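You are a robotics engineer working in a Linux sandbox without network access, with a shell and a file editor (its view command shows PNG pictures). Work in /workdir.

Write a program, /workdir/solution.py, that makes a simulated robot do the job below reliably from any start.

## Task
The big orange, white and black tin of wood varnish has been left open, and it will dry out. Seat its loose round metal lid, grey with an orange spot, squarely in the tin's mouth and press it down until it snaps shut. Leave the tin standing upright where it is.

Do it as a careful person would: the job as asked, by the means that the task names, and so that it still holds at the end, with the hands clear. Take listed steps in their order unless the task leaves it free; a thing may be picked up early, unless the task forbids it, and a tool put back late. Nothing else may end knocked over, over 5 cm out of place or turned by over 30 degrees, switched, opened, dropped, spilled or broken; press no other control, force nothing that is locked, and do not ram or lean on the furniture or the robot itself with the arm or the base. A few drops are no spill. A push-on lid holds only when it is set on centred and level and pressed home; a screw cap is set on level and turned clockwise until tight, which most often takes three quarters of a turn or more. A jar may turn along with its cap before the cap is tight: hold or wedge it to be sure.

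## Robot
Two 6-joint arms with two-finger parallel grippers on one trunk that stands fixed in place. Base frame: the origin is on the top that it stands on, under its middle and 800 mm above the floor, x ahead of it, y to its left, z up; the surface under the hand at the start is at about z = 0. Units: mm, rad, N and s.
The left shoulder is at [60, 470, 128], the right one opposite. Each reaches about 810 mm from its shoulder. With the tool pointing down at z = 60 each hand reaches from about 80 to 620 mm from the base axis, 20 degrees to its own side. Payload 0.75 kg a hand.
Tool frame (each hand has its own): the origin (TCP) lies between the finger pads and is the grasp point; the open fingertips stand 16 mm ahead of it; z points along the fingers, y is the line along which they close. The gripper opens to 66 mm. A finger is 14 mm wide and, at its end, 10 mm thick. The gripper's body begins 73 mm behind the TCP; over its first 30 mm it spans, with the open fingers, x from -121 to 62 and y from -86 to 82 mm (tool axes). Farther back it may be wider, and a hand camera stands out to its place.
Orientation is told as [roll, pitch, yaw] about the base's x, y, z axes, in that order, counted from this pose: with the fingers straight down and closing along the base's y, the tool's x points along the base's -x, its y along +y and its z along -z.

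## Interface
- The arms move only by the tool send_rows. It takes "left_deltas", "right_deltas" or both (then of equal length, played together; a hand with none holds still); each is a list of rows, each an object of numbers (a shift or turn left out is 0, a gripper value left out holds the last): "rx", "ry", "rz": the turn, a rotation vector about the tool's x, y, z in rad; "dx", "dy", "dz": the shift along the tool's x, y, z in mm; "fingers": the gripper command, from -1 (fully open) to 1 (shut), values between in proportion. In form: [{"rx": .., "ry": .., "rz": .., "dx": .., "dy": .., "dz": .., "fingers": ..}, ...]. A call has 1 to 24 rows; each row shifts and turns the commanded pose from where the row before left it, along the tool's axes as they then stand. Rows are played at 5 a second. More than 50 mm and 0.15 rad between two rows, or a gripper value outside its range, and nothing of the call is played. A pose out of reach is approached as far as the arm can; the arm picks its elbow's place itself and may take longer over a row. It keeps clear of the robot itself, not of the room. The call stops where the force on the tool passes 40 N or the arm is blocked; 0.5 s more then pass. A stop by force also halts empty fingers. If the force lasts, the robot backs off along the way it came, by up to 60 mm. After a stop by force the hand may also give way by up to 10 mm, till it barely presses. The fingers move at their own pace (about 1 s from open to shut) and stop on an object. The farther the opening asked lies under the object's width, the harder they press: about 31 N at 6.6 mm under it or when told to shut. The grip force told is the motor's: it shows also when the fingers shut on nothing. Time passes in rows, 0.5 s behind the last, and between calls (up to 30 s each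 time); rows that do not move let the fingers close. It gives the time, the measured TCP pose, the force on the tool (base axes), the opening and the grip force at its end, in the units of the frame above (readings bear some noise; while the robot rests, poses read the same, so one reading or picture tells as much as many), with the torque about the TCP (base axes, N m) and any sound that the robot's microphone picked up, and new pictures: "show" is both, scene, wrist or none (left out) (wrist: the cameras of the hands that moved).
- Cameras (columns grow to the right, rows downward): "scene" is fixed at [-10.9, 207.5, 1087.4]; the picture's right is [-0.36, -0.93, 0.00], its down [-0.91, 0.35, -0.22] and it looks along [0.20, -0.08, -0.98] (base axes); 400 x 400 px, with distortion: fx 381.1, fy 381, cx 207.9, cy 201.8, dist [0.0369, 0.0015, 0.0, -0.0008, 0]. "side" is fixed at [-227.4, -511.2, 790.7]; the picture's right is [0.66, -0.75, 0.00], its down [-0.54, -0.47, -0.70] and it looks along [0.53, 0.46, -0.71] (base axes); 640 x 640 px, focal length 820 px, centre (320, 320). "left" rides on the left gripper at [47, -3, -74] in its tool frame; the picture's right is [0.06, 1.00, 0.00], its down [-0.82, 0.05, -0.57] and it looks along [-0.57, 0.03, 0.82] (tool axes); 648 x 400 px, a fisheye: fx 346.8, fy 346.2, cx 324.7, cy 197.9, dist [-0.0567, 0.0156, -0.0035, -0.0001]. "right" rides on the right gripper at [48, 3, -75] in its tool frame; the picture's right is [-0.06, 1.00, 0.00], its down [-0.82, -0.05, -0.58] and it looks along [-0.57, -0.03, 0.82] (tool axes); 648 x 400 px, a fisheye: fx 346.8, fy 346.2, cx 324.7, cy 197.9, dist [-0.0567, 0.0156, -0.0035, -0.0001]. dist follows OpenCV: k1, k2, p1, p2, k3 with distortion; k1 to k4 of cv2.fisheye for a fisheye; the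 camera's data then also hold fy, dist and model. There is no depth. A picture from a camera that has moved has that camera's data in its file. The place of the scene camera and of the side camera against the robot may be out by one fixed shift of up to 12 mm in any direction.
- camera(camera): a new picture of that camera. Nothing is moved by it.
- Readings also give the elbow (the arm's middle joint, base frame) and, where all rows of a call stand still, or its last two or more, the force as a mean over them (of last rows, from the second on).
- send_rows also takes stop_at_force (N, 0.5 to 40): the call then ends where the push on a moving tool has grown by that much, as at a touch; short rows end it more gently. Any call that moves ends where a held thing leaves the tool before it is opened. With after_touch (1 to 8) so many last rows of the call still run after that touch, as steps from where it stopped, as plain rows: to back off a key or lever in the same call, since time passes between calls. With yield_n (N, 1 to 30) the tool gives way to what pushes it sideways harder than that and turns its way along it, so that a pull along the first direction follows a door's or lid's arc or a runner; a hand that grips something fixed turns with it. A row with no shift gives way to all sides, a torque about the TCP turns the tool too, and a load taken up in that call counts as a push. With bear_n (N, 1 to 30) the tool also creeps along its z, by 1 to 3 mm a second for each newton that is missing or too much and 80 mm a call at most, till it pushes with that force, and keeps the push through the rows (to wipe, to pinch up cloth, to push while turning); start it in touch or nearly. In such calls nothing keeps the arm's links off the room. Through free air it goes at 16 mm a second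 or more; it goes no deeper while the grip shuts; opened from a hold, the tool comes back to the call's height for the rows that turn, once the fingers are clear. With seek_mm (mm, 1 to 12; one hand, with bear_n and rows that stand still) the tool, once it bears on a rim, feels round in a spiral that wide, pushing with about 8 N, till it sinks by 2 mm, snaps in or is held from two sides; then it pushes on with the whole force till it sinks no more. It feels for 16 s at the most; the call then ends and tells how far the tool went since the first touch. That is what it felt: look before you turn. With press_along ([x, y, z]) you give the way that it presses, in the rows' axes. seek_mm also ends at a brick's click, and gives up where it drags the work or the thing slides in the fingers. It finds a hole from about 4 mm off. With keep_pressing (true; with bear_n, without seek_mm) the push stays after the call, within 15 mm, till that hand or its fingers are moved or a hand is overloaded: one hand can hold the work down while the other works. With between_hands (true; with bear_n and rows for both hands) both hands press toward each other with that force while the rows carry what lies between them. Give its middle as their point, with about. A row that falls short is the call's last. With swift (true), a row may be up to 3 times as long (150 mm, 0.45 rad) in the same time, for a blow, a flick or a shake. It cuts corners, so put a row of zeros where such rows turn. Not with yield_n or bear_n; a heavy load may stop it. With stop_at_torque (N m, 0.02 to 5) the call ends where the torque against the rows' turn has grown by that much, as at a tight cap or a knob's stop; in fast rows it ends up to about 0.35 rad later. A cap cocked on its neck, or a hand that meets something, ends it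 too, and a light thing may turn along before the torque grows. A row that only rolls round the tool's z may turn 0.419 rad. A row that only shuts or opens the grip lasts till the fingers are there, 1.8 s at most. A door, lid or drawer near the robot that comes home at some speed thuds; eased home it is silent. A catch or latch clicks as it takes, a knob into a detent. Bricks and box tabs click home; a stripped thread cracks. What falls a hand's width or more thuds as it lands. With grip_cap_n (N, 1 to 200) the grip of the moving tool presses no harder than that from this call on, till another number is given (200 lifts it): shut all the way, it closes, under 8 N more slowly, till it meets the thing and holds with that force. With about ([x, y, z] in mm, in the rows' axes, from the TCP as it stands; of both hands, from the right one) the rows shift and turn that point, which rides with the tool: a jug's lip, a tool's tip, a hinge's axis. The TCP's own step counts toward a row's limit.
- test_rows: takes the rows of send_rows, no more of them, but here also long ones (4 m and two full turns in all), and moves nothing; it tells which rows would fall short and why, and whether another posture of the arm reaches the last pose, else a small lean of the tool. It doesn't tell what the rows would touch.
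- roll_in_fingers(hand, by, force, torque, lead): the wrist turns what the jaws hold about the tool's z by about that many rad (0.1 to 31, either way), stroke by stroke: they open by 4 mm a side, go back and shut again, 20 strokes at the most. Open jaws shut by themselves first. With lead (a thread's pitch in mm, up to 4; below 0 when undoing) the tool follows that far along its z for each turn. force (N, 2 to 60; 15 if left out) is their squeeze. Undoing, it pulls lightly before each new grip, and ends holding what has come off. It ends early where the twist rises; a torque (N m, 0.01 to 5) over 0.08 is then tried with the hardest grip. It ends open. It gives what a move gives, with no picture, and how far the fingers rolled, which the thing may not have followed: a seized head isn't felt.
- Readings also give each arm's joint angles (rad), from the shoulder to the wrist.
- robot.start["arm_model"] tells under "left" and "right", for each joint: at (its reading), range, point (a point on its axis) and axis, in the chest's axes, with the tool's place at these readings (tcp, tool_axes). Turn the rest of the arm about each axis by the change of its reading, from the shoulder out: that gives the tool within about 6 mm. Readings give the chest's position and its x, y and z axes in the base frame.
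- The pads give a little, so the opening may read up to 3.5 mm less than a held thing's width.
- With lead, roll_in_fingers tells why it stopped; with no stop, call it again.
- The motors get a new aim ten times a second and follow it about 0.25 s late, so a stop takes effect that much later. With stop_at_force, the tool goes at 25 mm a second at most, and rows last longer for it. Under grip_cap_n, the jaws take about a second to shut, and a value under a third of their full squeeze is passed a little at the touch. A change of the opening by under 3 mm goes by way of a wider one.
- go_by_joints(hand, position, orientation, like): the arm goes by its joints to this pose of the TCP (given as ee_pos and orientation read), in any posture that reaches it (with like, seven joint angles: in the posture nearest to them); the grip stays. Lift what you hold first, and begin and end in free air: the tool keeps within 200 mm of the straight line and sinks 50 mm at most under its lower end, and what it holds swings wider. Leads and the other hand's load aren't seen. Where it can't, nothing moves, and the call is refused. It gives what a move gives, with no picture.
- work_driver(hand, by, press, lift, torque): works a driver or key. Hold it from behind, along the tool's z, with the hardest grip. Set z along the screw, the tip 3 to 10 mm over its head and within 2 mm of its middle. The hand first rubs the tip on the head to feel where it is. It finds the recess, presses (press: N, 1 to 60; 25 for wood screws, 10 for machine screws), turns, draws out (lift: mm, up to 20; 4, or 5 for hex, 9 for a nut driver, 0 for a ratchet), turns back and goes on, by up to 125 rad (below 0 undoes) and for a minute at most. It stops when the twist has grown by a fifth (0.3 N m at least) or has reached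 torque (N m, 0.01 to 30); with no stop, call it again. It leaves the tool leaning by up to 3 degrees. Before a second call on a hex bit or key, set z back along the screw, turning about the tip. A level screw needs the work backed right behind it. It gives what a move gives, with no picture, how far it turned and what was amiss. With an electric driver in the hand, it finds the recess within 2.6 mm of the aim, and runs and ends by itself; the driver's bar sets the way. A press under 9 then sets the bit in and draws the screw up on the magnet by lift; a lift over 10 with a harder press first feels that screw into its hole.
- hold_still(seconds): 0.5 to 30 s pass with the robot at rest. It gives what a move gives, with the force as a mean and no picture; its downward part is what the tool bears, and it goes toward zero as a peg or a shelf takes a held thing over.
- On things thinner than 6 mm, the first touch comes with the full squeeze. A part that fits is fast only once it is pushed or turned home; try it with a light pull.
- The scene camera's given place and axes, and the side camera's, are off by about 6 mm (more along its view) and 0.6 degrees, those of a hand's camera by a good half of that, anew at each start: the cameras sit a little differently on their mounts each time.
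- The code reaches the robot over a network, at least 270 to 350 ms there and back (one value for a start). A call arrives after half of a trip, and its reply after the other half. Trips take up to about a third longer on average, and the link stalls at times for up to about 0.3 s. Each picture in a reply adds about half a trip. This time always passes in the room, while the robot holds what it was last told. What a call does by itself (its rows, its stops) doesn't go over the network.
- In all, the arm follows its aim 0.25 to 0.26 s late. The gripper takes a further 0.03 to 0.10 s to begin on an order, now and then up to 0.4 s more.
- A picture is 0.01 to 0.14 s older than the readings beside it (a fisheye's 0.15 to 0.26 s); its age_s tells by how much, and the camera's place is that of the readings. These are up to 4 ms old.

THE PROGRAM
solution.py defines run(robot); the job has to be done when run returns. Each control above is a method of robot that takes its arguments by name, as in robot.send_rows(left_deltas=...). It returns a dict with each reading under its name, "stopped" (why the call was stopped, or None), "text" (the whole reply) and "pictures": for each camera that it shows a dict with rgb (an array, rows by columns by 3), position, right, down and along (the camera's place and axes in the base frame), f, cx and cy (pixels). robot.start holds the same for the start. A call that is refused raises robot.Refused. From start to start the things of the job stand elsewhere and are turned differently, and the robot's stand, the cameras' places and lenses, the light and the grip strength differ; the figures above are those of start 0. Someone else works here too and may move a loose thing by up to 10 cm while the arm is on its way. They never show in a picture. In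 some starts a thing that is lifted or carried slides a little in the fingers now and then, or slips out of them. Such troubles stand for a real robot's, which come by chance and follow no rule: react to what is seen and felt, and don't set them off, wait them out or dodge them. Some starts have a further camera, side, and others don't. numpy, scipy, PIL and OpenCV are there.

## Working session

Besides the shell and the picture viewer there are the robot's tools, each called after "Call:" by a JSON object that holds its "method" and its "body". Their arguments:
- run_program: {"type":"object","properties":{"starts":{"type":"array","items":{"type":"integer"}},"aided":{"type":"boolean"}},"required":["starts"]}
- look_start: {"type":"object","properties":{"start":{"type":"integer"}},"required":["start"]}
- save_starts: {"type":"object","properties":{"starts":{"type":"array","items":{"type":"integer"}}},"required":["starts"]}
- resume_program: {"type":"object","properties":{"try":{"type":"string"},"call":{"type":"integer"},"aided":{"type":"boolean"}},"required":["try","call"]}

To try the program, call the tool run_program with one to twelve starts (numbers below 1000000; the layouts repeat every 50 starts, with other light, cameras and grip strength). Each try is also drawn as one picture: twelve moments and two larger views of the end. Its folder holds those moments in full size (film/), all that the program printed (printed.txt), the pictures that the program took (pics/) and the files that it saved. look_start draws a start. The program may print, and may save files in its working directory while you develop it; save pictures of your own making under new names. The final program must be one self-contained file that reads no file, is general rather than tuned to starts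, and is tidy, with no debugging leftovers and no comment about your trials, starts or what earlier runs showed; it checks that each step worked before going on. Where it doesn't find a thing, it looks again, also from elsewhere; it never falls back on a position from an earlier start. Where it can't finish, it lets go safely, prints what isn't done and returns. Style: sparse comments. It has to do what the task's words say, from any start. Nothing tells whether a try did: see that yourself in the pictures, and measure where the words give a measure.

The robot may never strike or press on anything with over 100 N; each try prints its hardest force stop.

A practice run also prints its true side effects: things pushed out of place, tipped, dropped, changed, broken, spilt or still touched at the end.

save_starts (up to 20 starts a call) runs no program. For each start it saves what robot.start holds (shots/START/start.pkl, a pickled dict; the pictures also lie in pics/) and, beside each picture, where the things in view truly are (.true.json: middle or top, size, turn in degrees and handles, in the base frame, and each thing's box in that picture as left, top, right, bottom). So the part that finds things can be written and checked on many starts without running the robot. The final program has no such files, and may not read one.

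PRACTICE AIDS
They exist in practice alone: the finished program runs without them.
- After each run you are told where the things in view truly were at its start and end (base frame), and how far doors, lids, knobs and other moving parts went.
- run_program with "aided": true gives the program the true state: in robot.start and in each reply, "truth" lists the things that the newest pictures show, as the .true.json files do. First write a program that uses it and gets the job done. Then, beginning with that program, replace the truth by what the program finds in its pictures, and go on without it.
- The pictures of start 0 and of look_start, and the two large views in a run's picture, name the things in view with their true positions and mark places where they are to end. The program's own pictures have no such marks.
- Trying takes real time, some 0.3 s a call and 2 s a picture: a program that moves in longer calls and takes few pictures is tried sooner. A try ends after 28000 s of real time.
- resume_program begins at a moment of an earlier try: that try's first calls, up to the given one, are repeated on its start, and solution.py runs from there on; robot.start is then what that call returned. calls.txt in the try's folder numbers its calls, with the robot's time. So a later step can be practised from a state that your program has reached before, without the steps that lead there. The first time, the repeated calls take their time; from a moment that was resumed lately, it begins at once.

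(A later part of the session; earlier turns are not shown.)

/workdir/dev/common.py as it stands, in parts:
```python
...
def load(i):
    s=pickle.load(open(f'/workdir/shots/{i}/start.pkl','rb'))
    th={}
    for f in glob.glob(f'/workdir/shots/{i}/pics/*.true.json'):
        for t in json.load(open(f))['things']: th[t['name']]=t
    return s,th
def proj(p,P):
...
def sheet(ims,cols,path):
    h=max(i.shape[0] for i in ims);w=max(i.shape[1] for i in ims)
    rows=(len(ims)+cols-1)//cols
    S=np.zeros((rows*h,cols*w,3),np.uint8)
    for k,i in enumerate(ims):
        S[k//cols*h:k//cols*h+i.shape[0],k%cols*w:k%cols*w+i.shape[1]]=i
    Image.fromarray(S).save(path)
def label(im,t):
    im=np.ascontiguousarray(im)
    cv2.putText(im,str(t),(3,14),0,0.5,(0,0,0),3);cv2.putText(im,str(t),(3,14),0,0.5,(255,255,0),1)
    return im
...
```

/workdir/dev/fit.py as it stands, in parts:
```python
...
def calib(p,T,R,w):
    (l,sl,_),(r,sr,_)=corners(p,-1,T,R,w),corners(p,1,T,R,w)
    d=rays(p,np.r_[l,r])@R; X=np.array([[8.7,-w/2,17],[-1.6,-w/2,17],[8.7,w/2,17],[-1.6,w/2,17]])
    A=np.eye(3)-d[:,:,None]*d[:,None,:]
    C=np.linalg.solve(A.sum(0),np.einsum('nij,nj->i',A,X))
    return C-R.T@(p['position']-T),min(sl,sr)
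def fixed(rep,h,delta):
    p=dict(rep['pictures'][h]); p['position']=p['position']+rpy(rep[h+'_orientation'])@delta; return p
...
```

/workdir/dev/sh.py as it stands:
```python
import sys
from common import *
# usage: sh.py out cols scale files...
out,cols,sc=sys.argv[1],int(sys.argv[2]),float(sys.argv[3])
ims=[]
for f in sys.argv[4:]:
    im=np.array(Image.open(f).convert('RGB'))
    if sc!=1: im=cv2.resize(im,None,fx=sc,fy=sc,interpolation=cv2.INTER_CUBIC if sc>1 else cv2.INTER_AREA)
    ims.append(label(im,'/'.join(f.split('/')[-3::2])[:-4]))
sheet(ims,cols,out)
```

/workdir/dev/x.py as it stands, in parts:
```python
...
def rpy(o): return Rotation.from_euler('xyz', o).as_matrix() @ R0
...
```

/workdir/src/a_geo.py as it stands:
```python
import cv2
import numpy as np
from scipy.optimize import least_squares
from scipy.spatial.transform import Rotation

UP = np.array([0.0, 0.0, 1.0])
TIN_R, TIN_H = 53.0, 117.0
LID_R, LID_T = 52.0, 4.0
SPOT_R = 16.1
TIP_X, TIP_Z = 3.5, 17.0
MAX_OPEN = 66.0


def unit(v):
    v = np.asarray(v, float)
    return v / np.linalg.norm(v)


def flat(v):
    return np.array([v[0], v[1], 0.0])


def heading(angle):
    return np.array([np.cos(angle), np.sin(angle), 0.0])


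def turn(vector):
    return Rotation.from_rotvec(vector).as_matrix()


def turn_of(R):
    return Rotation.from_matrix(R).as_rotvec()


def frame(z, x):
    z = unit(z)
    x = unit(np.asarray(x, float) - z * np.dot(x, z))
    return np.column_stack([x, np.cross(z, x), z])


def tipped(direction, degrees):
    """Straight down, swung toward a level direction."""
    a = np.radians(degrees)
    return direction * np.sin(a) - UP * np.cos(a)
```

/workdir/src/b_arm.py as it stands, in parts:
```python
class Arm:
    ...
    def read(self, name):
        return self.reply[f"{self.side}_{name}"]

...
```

View /workdir/runs/016_start0/film.png

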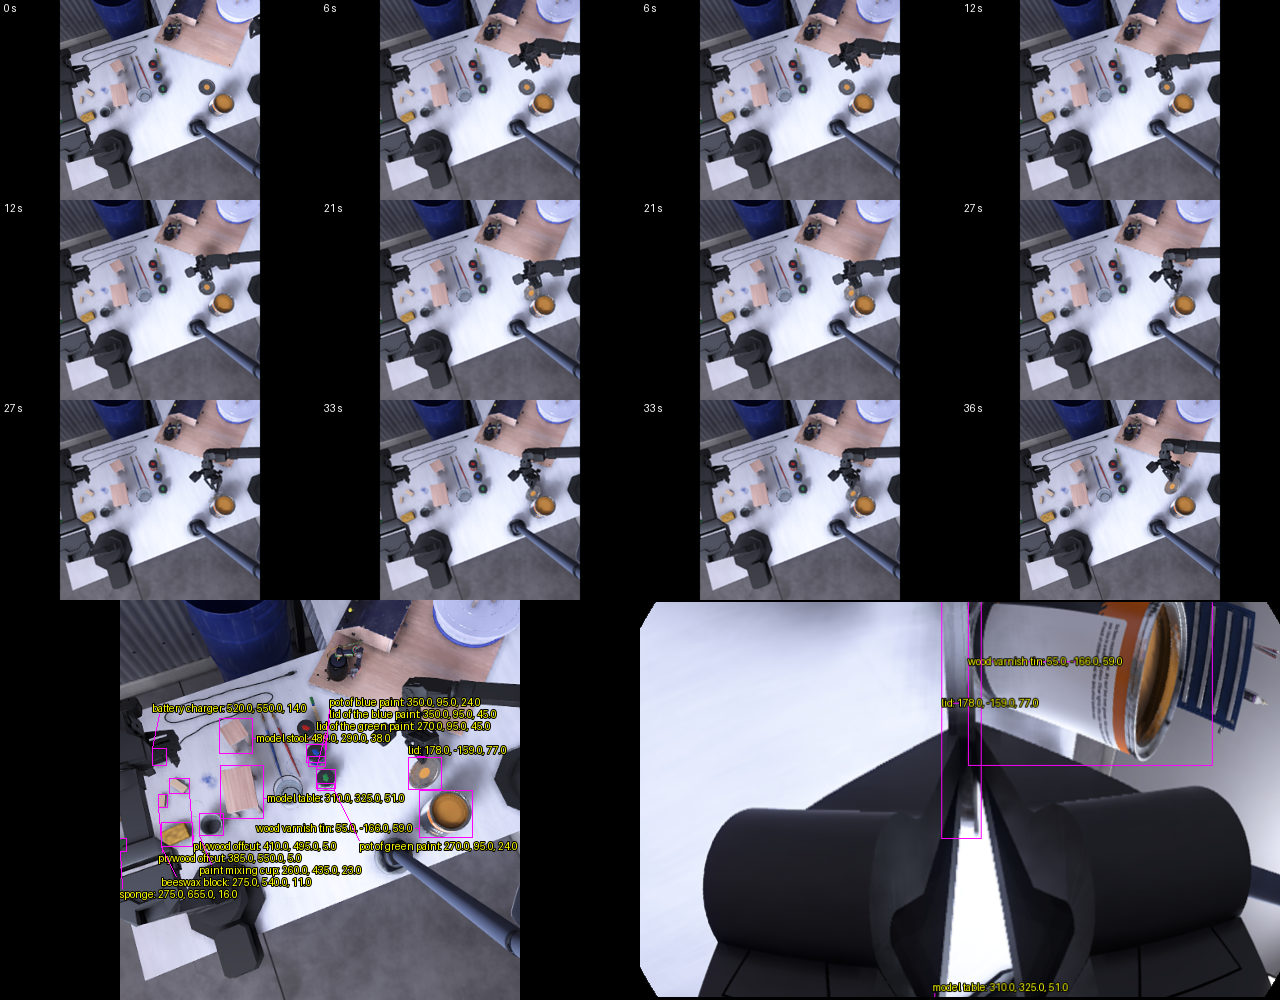

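```bash
cd /workdir; cd dev; cat > l1.py <<'E'
from common import *
for i in range(60):
    s,th=load(i)
    t=th['wood varnish tin']['centre']; l=th.get('lid')
    if l is None: print(i,t,'lid hidden', list(s['pictures'])); continue
    c=np.array(l['centre']); d=c[:2]-t[:2]
    print(i,'tin',t[:2],'lid',l['centre'],'tilt',l['tilt'],'D %.0f az %.0f'%(np.linalg.norm(d),np.degrees(np.arctan2(d[1],d[0]))),'side' in s['pictures'],'R',np.round(s['right_ee_pos']).astype(int),'L',np.round(s['left_ee_pos']).astype(int), 'sh', np.round(np.array(s['arm_model']['right']['point'][1])+s['chest position']).astype(int))
E
python3 l1.py
```

```text
0 [68.0, -165.0, 59.0] lid hidden ['scene', 'right', 'left', 'side']
1 tin [204.0, -254.0] lid [201.0, -180.0, 49.0] tilt 67 D 74 az 92 True R [ 287 -305  348] L [395 471 205] sh [  60 -470  128]
2 [117.0, -138.0, 59.0] lid hidden ['scene', 'right', 'left', 'side']
3 [96.0, -159.0, 59.0] lid hidden ['scene', 'right', 'left', 'side']
4 tin [143.0, -152.0] lid [267.0, -54.0, 2.0] tilt 180 D 158 az 38 True R [ 336 -471  316] L [291  -1 221] sh [  60 -470  128]
5 tin [181.0, 38.0] lid [214.0, -25.0, 49.0] tilt 70 D 71 az -62 True R [ 329 -131  255] L [331 125 229] sh [  60 -470  128]
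6 tin [158.0, -78.0] lid [200.0, -105.0, 119.0] tilt 0 D 50 az -33 True R [ 274 -317  325] L [396 469 205] sh [  60 -470  128]
7 tin [118.0, -207.0] lid [200.0, -305.0, 2.0] tilt 0 D 128 az -50 True R [ 284 -308  348] L [396 470 204] sh [  60 -470  128]
8 tin [179.0, -58.0] lid [200.0, -105.0, 119.0] tilt 0 D 51 az -66 True R [ 336 -328  268] L [355  32 205] sh [  60 -470  128]
9 [166.0, -93.0, 59.0] lid hidden ['scene', 'right', 'left', 'side']
10 tin [133.0, -34.0] lid [200.0, -155.0, 2.0] tilt 0 D 138 az -61 True R [ 302 -289  278] L [396 470 274] sh [  60 -470  128]
11 tin [162.0, -110.0] lid [240.0, -223.0, 2.0] tilt 180 D 137 az -55 True R [ 242 -373  316] L [396 470 205] sh [  60 -470  128]
12 [62.0, -122.0, 59.0] lid hidden ['scene', 'right', 'left', 'side']
13 [131.0, -101.0, 59.0] lid hidden ['scene', 'right', 'left', 'side']
14 [158.0, -190.0, 59.0] lid hidden ['scene', 'right', 'left', 'side']
15 [162.0, -164.0, 59.0] lid hidden ['scene', 'right', 'left', 'side']
16 tin [145.0, -128.0] lid [260.0, -211.0, 2.0] tilt 180 D 142 az -36 True R [ 300 -364  289] L [397 470 284] sh [  60 -470  128]
17 [128.0, -110.0, 59.0] lid hidden ['scene', 'right', 'left', 'side']
18 tin [91.0, -203.0] lid [200.0, -205.0, 2.0] tilt 0 D 109 az -1 True R [ 239 -374  272] L [290  -1 226] sh [  60 -470  128]
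19 [60.0, -211.0, 59.0] lid hidden ['scene', 'right', 'left', 'side']
20 [141.0, -183.0, 59.0] lid hidden ['scene', 'right', 'left', 'side']
21 tin [86.0, -235.0] lid [200.0, -305.0, 2.0] tilt 0 D 134 az -32 True R [ 274 -316  356] L [396 470 205] sh [  60 -470  128]
22 tin [178.0, -172.0] lid [200.0, -155.0, 119.0] tilt 0 D 28 az 38 True R [ 313 -414  275] L [290  -4 221] sh [  60 -470  128]
23 [133.0, -91.0, 59.0] lid hidden ['scene', 'right', 'left', 'side']
24 [197.0, -225.0, 59.0] lid hidden ['scene', 'right', 'left', 'side']
25 tin [115.0, -180.0] lid [176.0, -167.0, 51.0] tilt 82 D 62 az 12 True R [ 289 -413  253] L [396 470 249] sh [  60 -470  128]
26 tin [79.0, -235.0] lid [200.0, -305.0, 2.0] tilt 0 D 140 az -30 True R [ 329 -466  261] L [397 470 257] sh [  60 -470  128]
27 [169.0, -52.0, 59.0] lid hidden ['scene', 'right', 'left', 'side']
28 tin [103.0, -172.0] lid [206.0, -207.0, 2.0] tilt 0 D 109 az -19 True R [ 313 -411  319] L [396 470 204] sh [  60 -470  128]
29 tin [200.0, -12.0] lid [207.0, -86.0, 48.0] tilt 66 D 74 az -85 True R [ 300 -189  290] L [284  63 281] sh [  60 -470  128]
30 tin [141.0, 43.0] lid [200.0, -105.0, 2.0] tilt 0 D 159 az -68 False R [ 359 -216  229] L [334 119 269] sh [  60 -470  128]
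31 tin [103.0, -178.0] lid [261.0, -156.0, 2.0] tilt 180 D 160 az 8 True R [ 320 -376  298] L [397 470 293] sh [  60 -470  128]
32 tin [161.0, 21.0] lid [200.0, -105.0, 2.0] tilt 0 D 132 az -73 True R [ 359 -215  230] L [341  97 228] sh [  60 -470  128]
33 tin [164.0, 40.0] lid [200.0, -105.0, 2.0] tilt 0 D 149 az -76 True R [ 327 -136  272] L [334 119 228] sh [  60 -470  128]
34 tin [199.0, -87.0] lid [207.0, -234.0, 2.0] tilt 180 D 147 az -87 True R [ 331 -371  328] L [290  -4 221] sh [  60 -470  128]
35 tin [131.0, 61.0] lid [200.0, -55.0, 2.0] tilt 0 D 135 az -59 True R [344 -81 228] L [298 193 273] sh [  60 -470  128]
36 tin [162.0, 76.0] lid [200.0, -55.0, 2.0] tilt 0 D 136 az -74 True R [350 -50 227] L [312 169 229] sh [  60 -470  128]
37 tin [143.0, -37.0] lid [288.0, -70.0, 2.0] tilt 180 D 149 az -13 True R [ 278 -220  330] L [289  25 221] sh [  60 -470  128]
38 tin [88.0, -202.0] lid [200.0, -305.0, 2.0] tilt 0 D 152 az -43 True R [ 299 -406  331] L [396 470 204] sh [  60 -470  128]
39 tin [74.0, -250.0] lid [200.0, -305.0, 2.0] tilt 0 D 137 az -24 True R [ 280 -311  357] L [396 470 204] sh [  60 -470  128]
40 [153.0, -159.0, 59.0] lid hidden ['scene', 'right', 'left', 'side']
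41 [94.0, -178.0, 59.0] lid hidden ['scene', 'right', 'left', 'side']
42 tin [79.0, -235.0] lid [200.0, -305.0, 2.0] tilt 0 D 140 az -30 True R [ 288 -303  334] L [396 470 205] sh [  60 -470  128]
43 tin [153.0, -29.0] lid [202.0, -66.0, 51.0] tilt 83 D 61 az -37 True R [ 315 -275  309] L [290  18 227] sh [  60 -470  128]
44 tin [198.0, -147.0] lid [200.0, -155.0, 119.0] tilt 0 D 8 az -76 False R [ 340 -454  262] L [396 470 258] sh [  60 -470  128]
45 [117.0, -78.0, 59.0] lid hidden ['scene', 'right', 'left', 'side']
46 tin [84.0, -215.0] lid [200.0, -305.0, 2.0] tilt 0 D 147 az -38 True R [ 350 -397  301] L [397 470 298] sh [  60 -470  128]
47 tin [105.0, -170.0] lid [200.0, -305.0, 2.0] tilt 0 D 165 az -55 True R [ 251 -365  259] L [396 470 253] sh [  60 -470  128]
48 tin [177.0, -30.0] lid [172.0, -185.0, 2.0] tilt 180 D 155 az -92 True R [ 281 -217  314] L [286  51 271] sh [  60 -470  128]
49 [159.0, -73.0, 59.0] lid hidden ['scene', 'right', 'left', 'side']
50 [68.0, -165.0, 59.0] lid hidden ['scene', 'right', 'left', 'side']
51 tin [204.0, -254.0] lid [201.0, -180.0, 49.0] tilt 67 D 74 az 92 True R [ 354 -482  308] L [397 471 304] sh [  60 -470  128]
52 tin [117.0, -138.0] lid [262.0, -106.0, 2.0] tilt 180 D 148 az 12 True R [ 302 -404  318] L [290  -1 227] sh [  60 -470  128]
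53 tin [96.0, -159.0] lid [216.0, -155.0, 2.0] tilt 0 D 120 az 2 True R [ 283 -398  270] L [397 470 264] sh [  60 -470  128]
54 [143.0, -152.0, 59.0] lid hidden ['scene', 'right', 'left', 'side']
55 tin [181.0, 38.0] lid [214.0, -25.0, 49.0] tilt 70 D 71 az -62 True R [ 319 -156  253] L [366 202 229] sh [  60 -470  128]
56 tin [158.0, -78.0] lid [200.0, -105.0, 119.0] tilt 0 D 50 az -33 True R [ 296 -380  326] L [290   1 222] sh [  60 -470  128]
57 tin [118.0, -207.0] lid [200.0, -305.0, 2.0] tilt 0 D 128 az -50 True R [ 285 -353  272] L [397 470 268] sh [  60 -470  128]
58 tin [179.0, -58.0] lid [200.0, -105.0, 119.0] tilt 0 D 51 az -66 True R [ 331 -310  307] L [291   4 224] sh [  60 -470  128]
59 tin [166.0, -93.0] lid [242.0, -209.0, 2.0] tilt 180 D 139 az -57 True R [ 335 -376  266] L [397 470 262] sh [  60 -470  128]
```

View /workdir/start0/pics/000_side.png

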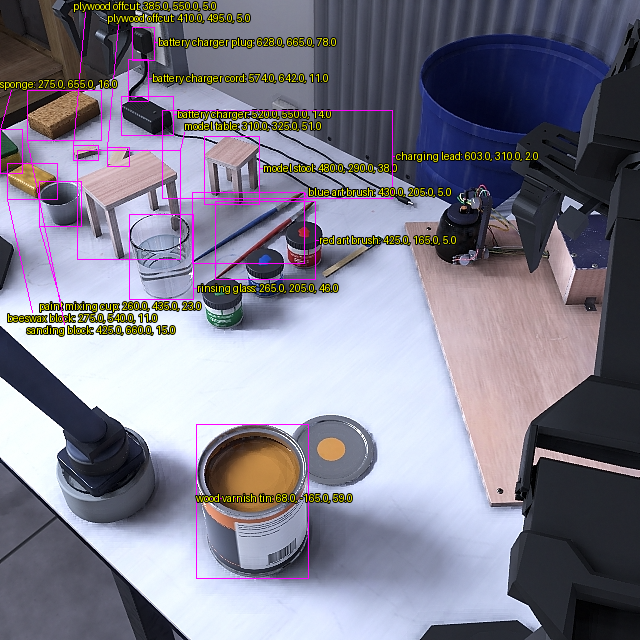

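```bash
cd /workdir/dev; ls ../runs/005_start{43,48,6,10}/pics/*right.png | tr '\n' ' '; python3 sh.py v.png 3 0.8 ../runs/016_start0/pics/00{1,4}_right.png ../runs/016_start7/pics/00[4-6]_right.png $(ls ../runs/005_start48/pics/*right.png | head -4) $(ls ../runs/005_start43/pics/*right.png | head -3) $(ls ../runs/005_start6/pics/*right.png | head -2)
```

```text
../runs/005_start10/pics/000_right.png ../runs/005_start10/pics/001_right.png ../runs/005_start10/pics/003_right.png ../runs/005_start10/pics/005_right.png ../runs/005_start10/pics/006_right.png ../runs/005_start10/pics/007_right.png ../runs/005_start43/pics/000_right.png ../runs/005_start43/pics/001_right.png ../runs/005_start43/pics/003_right.png ../runs/005_start43/pics/005_right.png ../runs/005_start43/pics/006_right.png ../runs/005_start48/pics/000_right.png ../runs/005_start48/pics/001_right.png ../runs/005_start48/pics/003_right.png ../runs/005_start48/pics/005_right.png ../runs/005_start48/pics/006_right.png ../runs/005_start48/pics/007_right.png ../runs/005_start6/pics/000_right.png ../runs/005_start6/pics/001_right.png ../runs/005_start6/pics/003_right.png ../runs/005_start6/pics/005_right.png ../runs/005_start6/pics/007_right.png ../runs/005_start6/pics/009_right.png ../runs/005_start6/pics/010_right.png Traceback (most recent call last):
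  File "/workdir/dev/sh.py", line 7, in <module>
    im=np.array(Image.open(f).convert('RGB'))
                ~~~~~~~~~~^^^
    fp = builtins.open(filename, "rb")
FileNotFoundError: [Errno 2] No such file or directory: '../runs/016_start7/pics/00[4-6]_right.png'
```

View /workdir/dev/v.png

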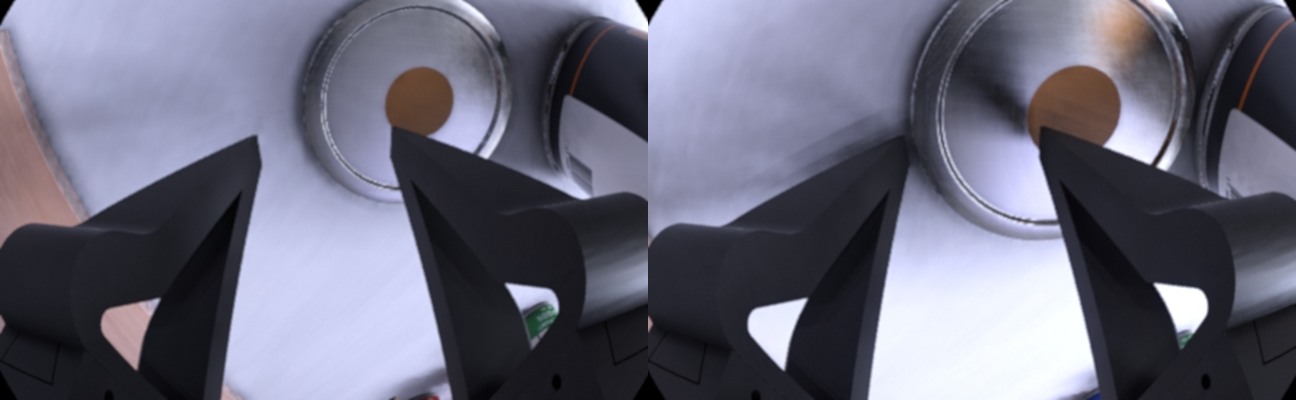

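```bash
cd /workdir/dev; python3 sh.py v.png 3 0.8 ../runs/016_start0/pics/00{1,4}_right.png ../runs/005_start48/pics/00{1,3,5,6}_right.png ../runs/005_start43/pics/00{1,3,5}_right.png ../runs/005_start6/pics/00{1,3,5}_right.png
```

```text
(no output)
```

View /workdir/dev/v.png

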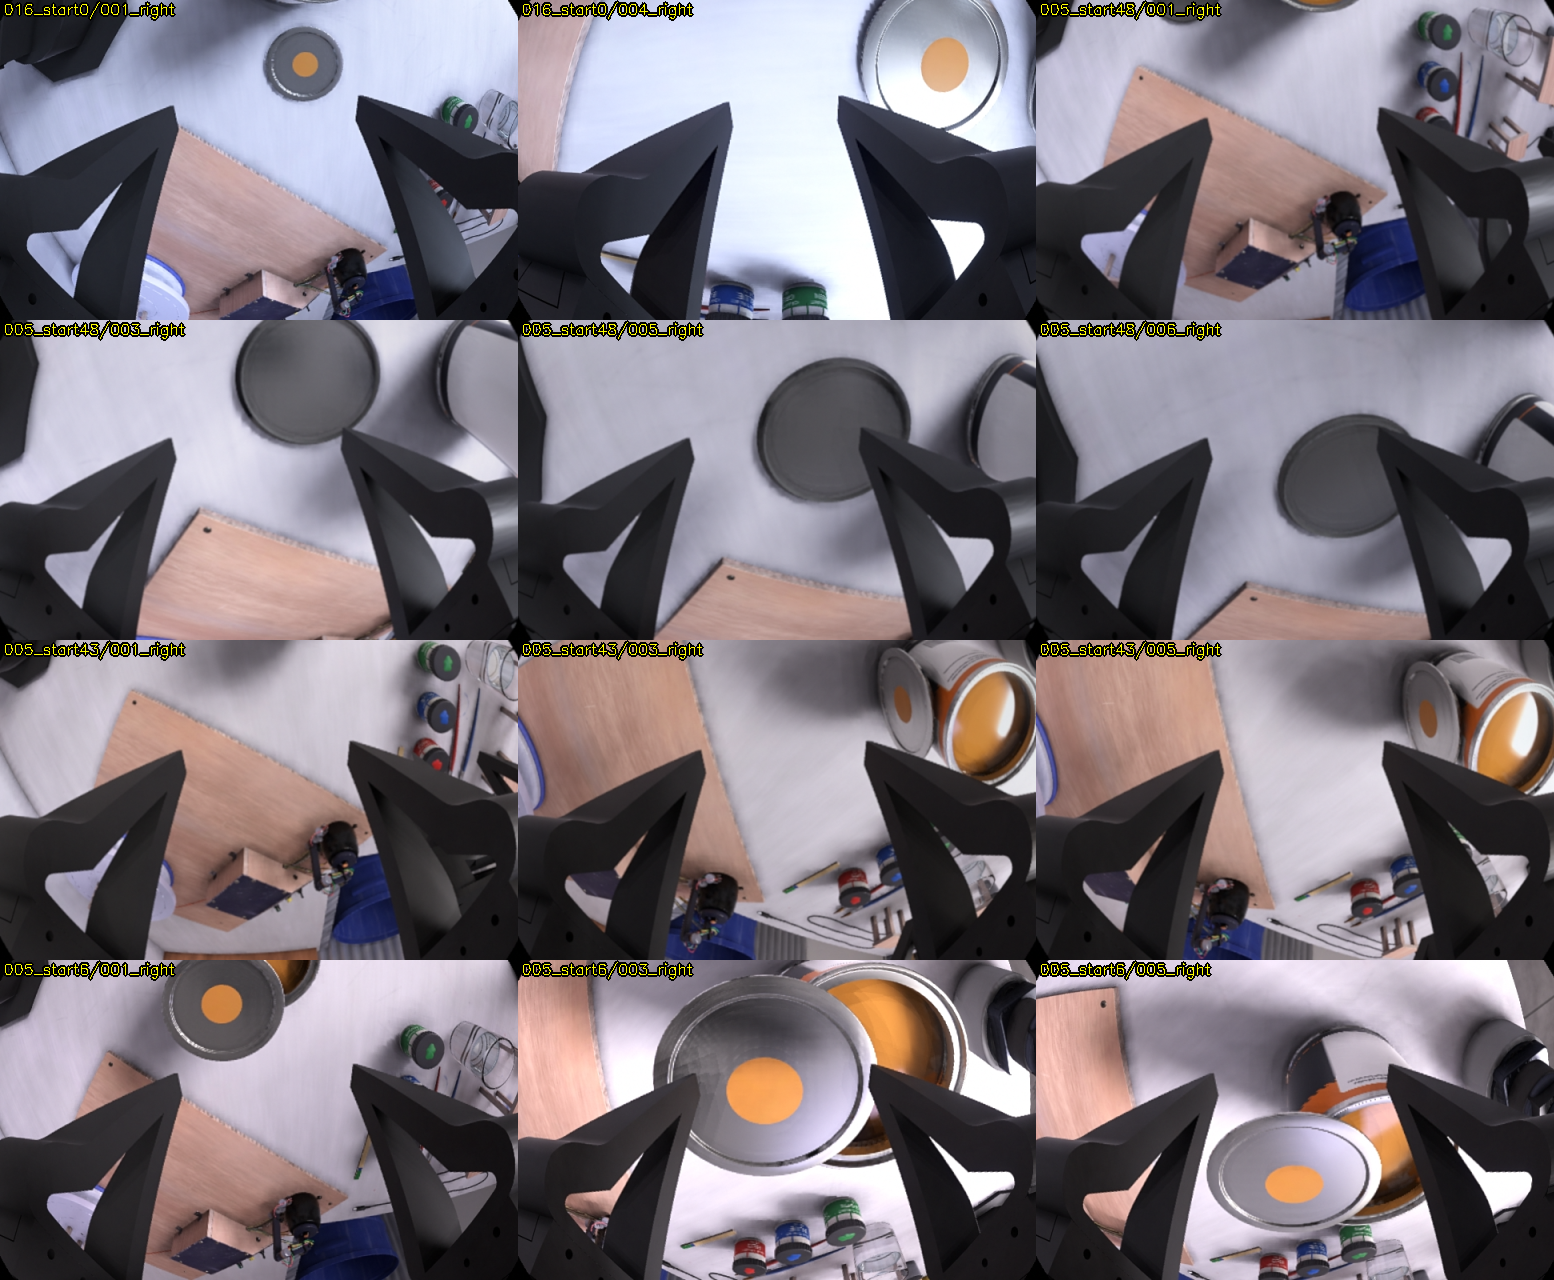

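```bash
cd /workdir/dev; cat > l2.py <<'E'
from common import *
s,th=load(7)
m=s['arm_model']['right']
for k,v in m.items(): print(k,np.round(v,3).tolist())
print(s['right_joint angles'])
for i in (7,4,33,1,16):
    s,th=load(i)
    print(i,[(n,t['centre'][:2],t.get('foot_top_z',[0,t.get('top_z')])[1]) for n,t in th.items() if t['centre'][1]<th['wood varnish tin']['centre'][1]+330 and 'lid of' not in n])
ims=[]
for i in (7,4,33,1,16,37):
    s,th=load(i); p=s['pictures']['scene']
    g=np.mgrid[700:-100:-2,400:-700:-2].reshape(2,-1).T
    uv=proj(p,np.c_[g,np.zeros(len(g))]).astype(np.float32).reshape(400,550,2)
    im=cv2.remap(p['rgb'],uv[...,0],uv[...,1],cv2.INTER_CUBIC)
    im[::50,::5]=(255,0,0); im[::5,::50]=(255,0,0)
    ims.append(label(im,i))
sheet(ims,3,'v.png')
E
python3 l2.py
```

```text
at [0.627, -0.193, 0.0, 1.377, -0.001, 1.967, 0.626]
range [[-3.054, 3.054], [-1.815, 1.222], [0.0, 0.0], [0.035, 3.107], [-3.054, 3.054], [-1.833, 2.199], [-3.054, 3.054]]
point [[60.0, -470.0, -48.0], [60.0, -470.0, 0.0], [60.0, -470.0, 0.0], [60.6, -469.5, 305.9], [210.6, -360.8, 381.4], [285.5, -306.4, 419.1], [284.8, -307.1, 314.4]]
axis [[0.0, 0.0, 1.0], [-0.587, 0.81, 0.0], [0.0, 0.0, 0.0], [-0.587, 0.81, 0.0], [0.75, 0.544, 0.378], [-0.587, 0.81, -0.001], [-0.007, -0.006, -1.0]]Traceback (most recent call last):
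  File "/workdir/dev/l2.py", line 4, in <module>
    for k,v in m.items(): print(k,np.round(v,3).tolist())
                                  ~~~~~~~~^^^^^
    return _wrapfunc(a, 'round', decimals=decimals, out=out)
    return _wrapit(obj, method, *args, **kwds)
    result = getattr(arr, method)(*args, **kwds)
numpy._core._exceptions._UFuncOutputCastingError: Cannot cast ufunc 'multiply' output from dtype('float64') to dtype('bool') with casting rule 'same_kind'
```

View /workdir/dev/v.png

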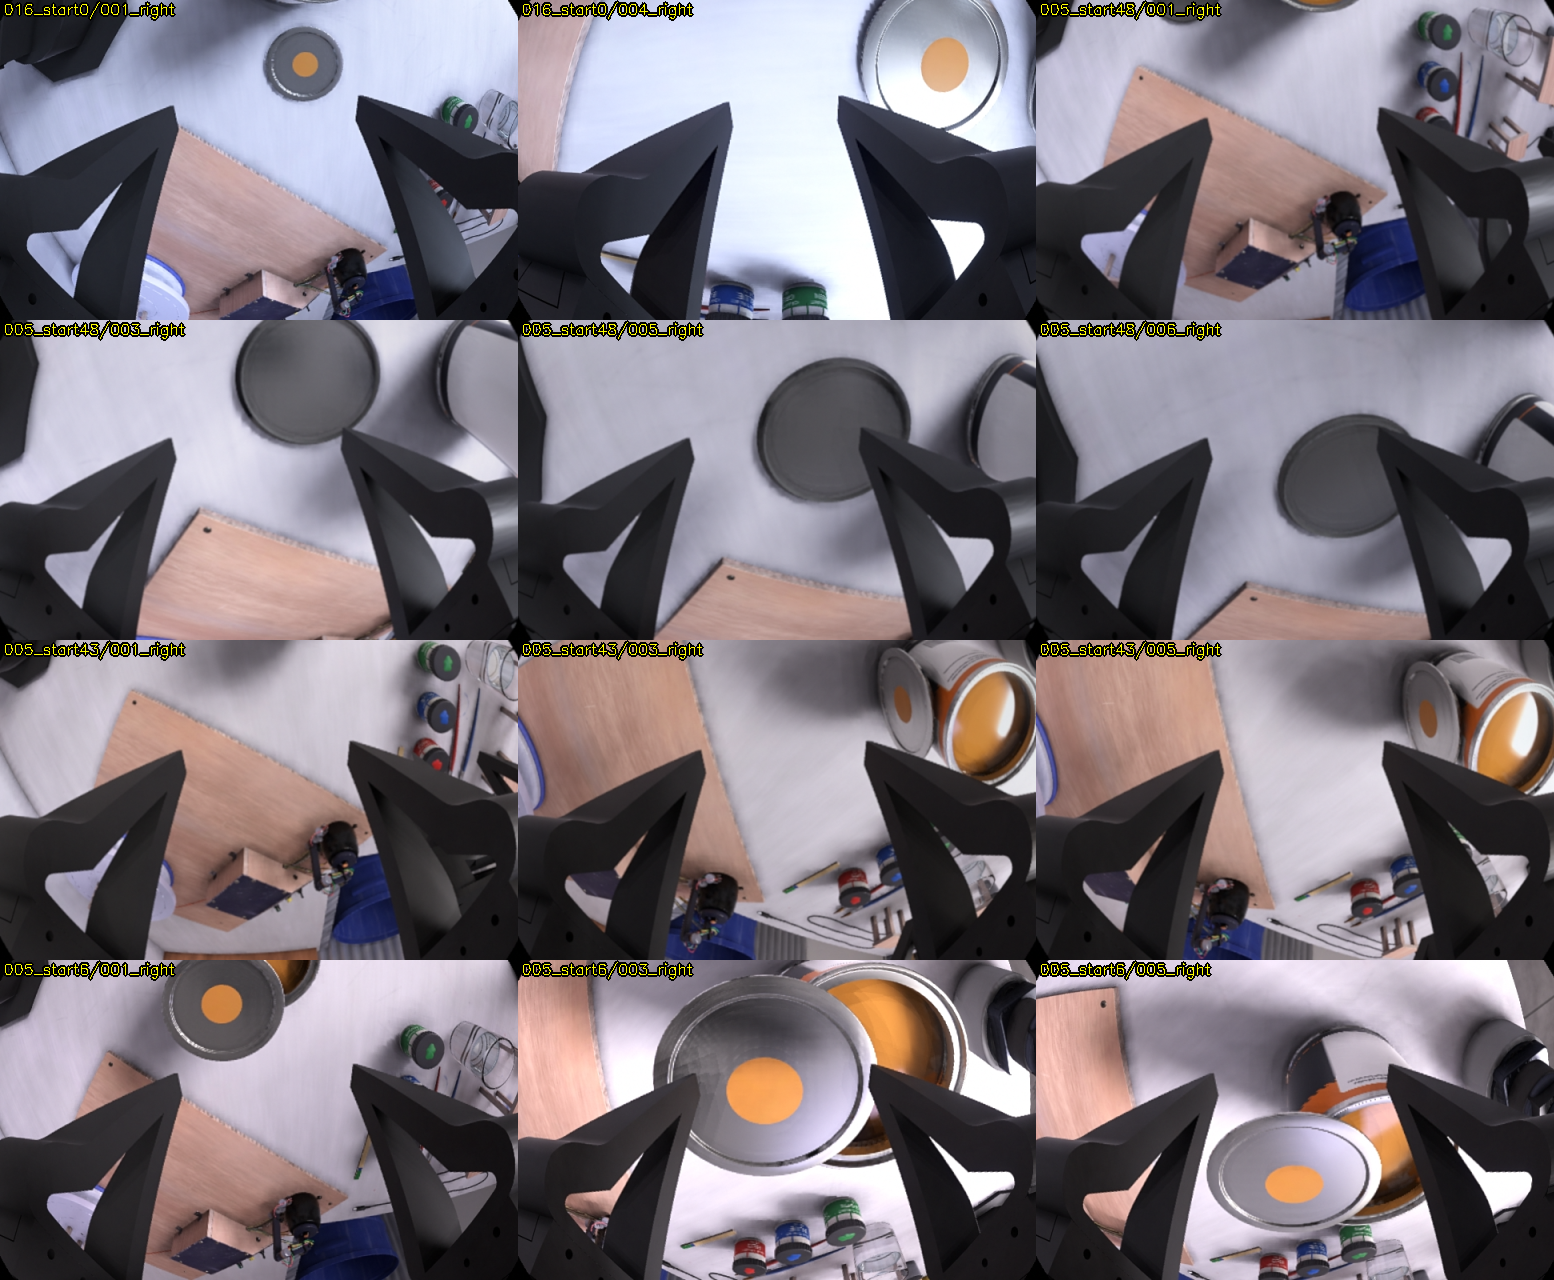

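```bash
cd /workdir/dev; sed -i '/^m=s/d;/^for k,v in m/d' l2.py; rm -f v.png; python3 l2.py
```

```text
[0.627, -0.194, 0.0, 1.377, 0.0, 1.967, 0.627]
7 [('wood varnish tin', [118.0, -207.0], 117.0), ('lid', [200.0, -305.0], 4.0), ('teach arm upper link', [563.0, -242.0], None), ('teach arm fore link', [554.0, -267.0], None)]
4 [('wood varnish tin', [143.0, -152.0], 117.0), ('lid', [267.0, -54.0], 4.0), ('pot of green paint', [270.0, 145.0], 47.0), ('pot of blue paint', [350.0, 145.0], 47.0), ('red elbow wire', [557.0, -52.0], 156.0), ('pot of red paint', [430.0, 145.0], 47.0), ('teach arm upper link', [563.0, -42.0], None), ('teach arm fore link', [554.0, -68.0], None), ('stirring stick', [480.0, 95.0], 4.0), ('teach arm hand', [549.0, -51.0], None), ('teach arm swivel', [587.0, -17.0], None), ('small wooden chair', [627.0, -481.0], 249.0)]
33 [('wood varnish tin', [164.0, 40.0], 117.0), ('pot of blue paint', [350.0, 145.0], 47.0), ('pot of green paint', [270.0, 145.0], 47.0), ('pot of red paint', [430.0, 145.0], 47.0), ('rinsing glass', [265.0, 255.0], 92.0), ('red art brush', [425.0, 215.0], 10.0), ('stirring stick', [480.0, 95.0], 4.0), ('blue art brush', [430.0, 255.0], 10.0), ('teach arm upper link', [563.0, -42.0], None), ('teach arm fore link', [554.0, -68.0], None), ('lid', [200.0, -105.0], 4.0), ('model stool', [480.0, 340.0], 75.0)]
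1 [('wood varnish tin', [204.0, -254.0], 117.0), ('lid', [201.0, -180.0], 99.0)]
16 [('wood varnish tin', [145.0, -128.0], 117.0), ('lid', [260.0, -211.0], 4.0)]
```

View /workdir/dev/v.png

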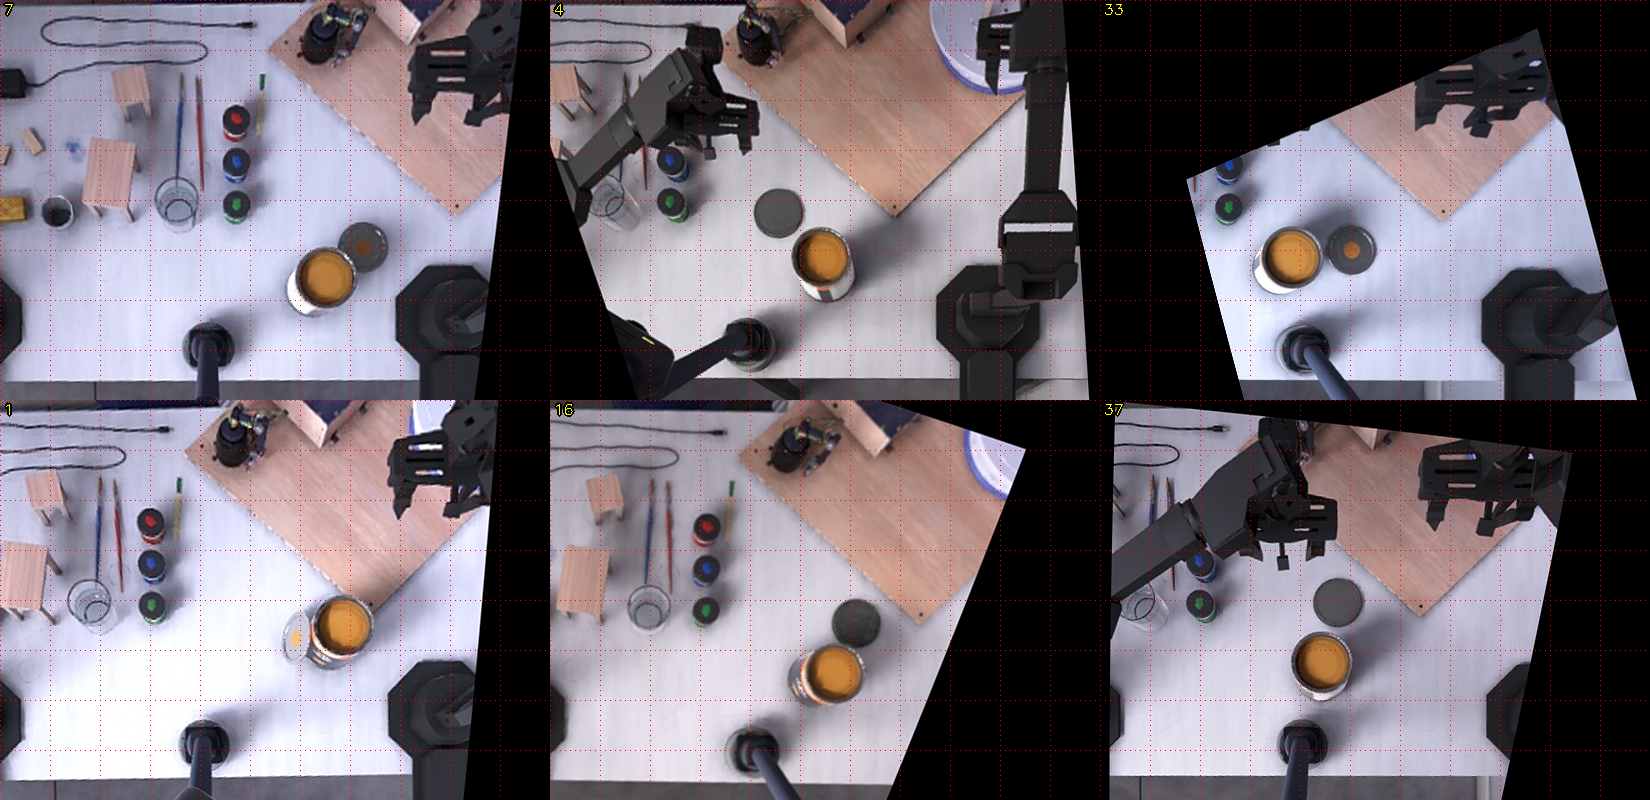

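```bash
cd /workdir/dev; cat > l3.py <<'E'
from common import *
exec(open('../src/a_geo.py').read()); exec(open('x.py').read()); exec(open('fit.py').read())
s,th=load(1); p=s['pictures']['right']; R=rpy(s['right_orientation']); T=np.array(s['right_ee_pos'])
d,q=calib(p,T,R,66); p=fixed(s,'right',d)
ims=[]
for y in (-33,33):
    g=np.mgrid[25:-75:-.2,-60:50:.2].reshape(2,-1).T
    P=T+np.c_[g[:,1],np.full(len(g),y),g[:,0]]@R.T
    uv=proj(p,P).astype(np.float32).reshape(500,550,2)
    im=cv2.remap(((p['rgb']/255.)**.5*255).astype(np.uint8),uv[...,0],uv[...,1],cv2.INTER_CUBIC)
    im[25::50,::5]=(255,0,0); im[::5,::50]=(255,0,0)
    ims.append(label(im,'z=20 first line, x=-60 left, 10mm grid'))
sheet(ims,2,'v.png')
E
rm -f v.png; python3 l3.py
```

```text
(no output)
```

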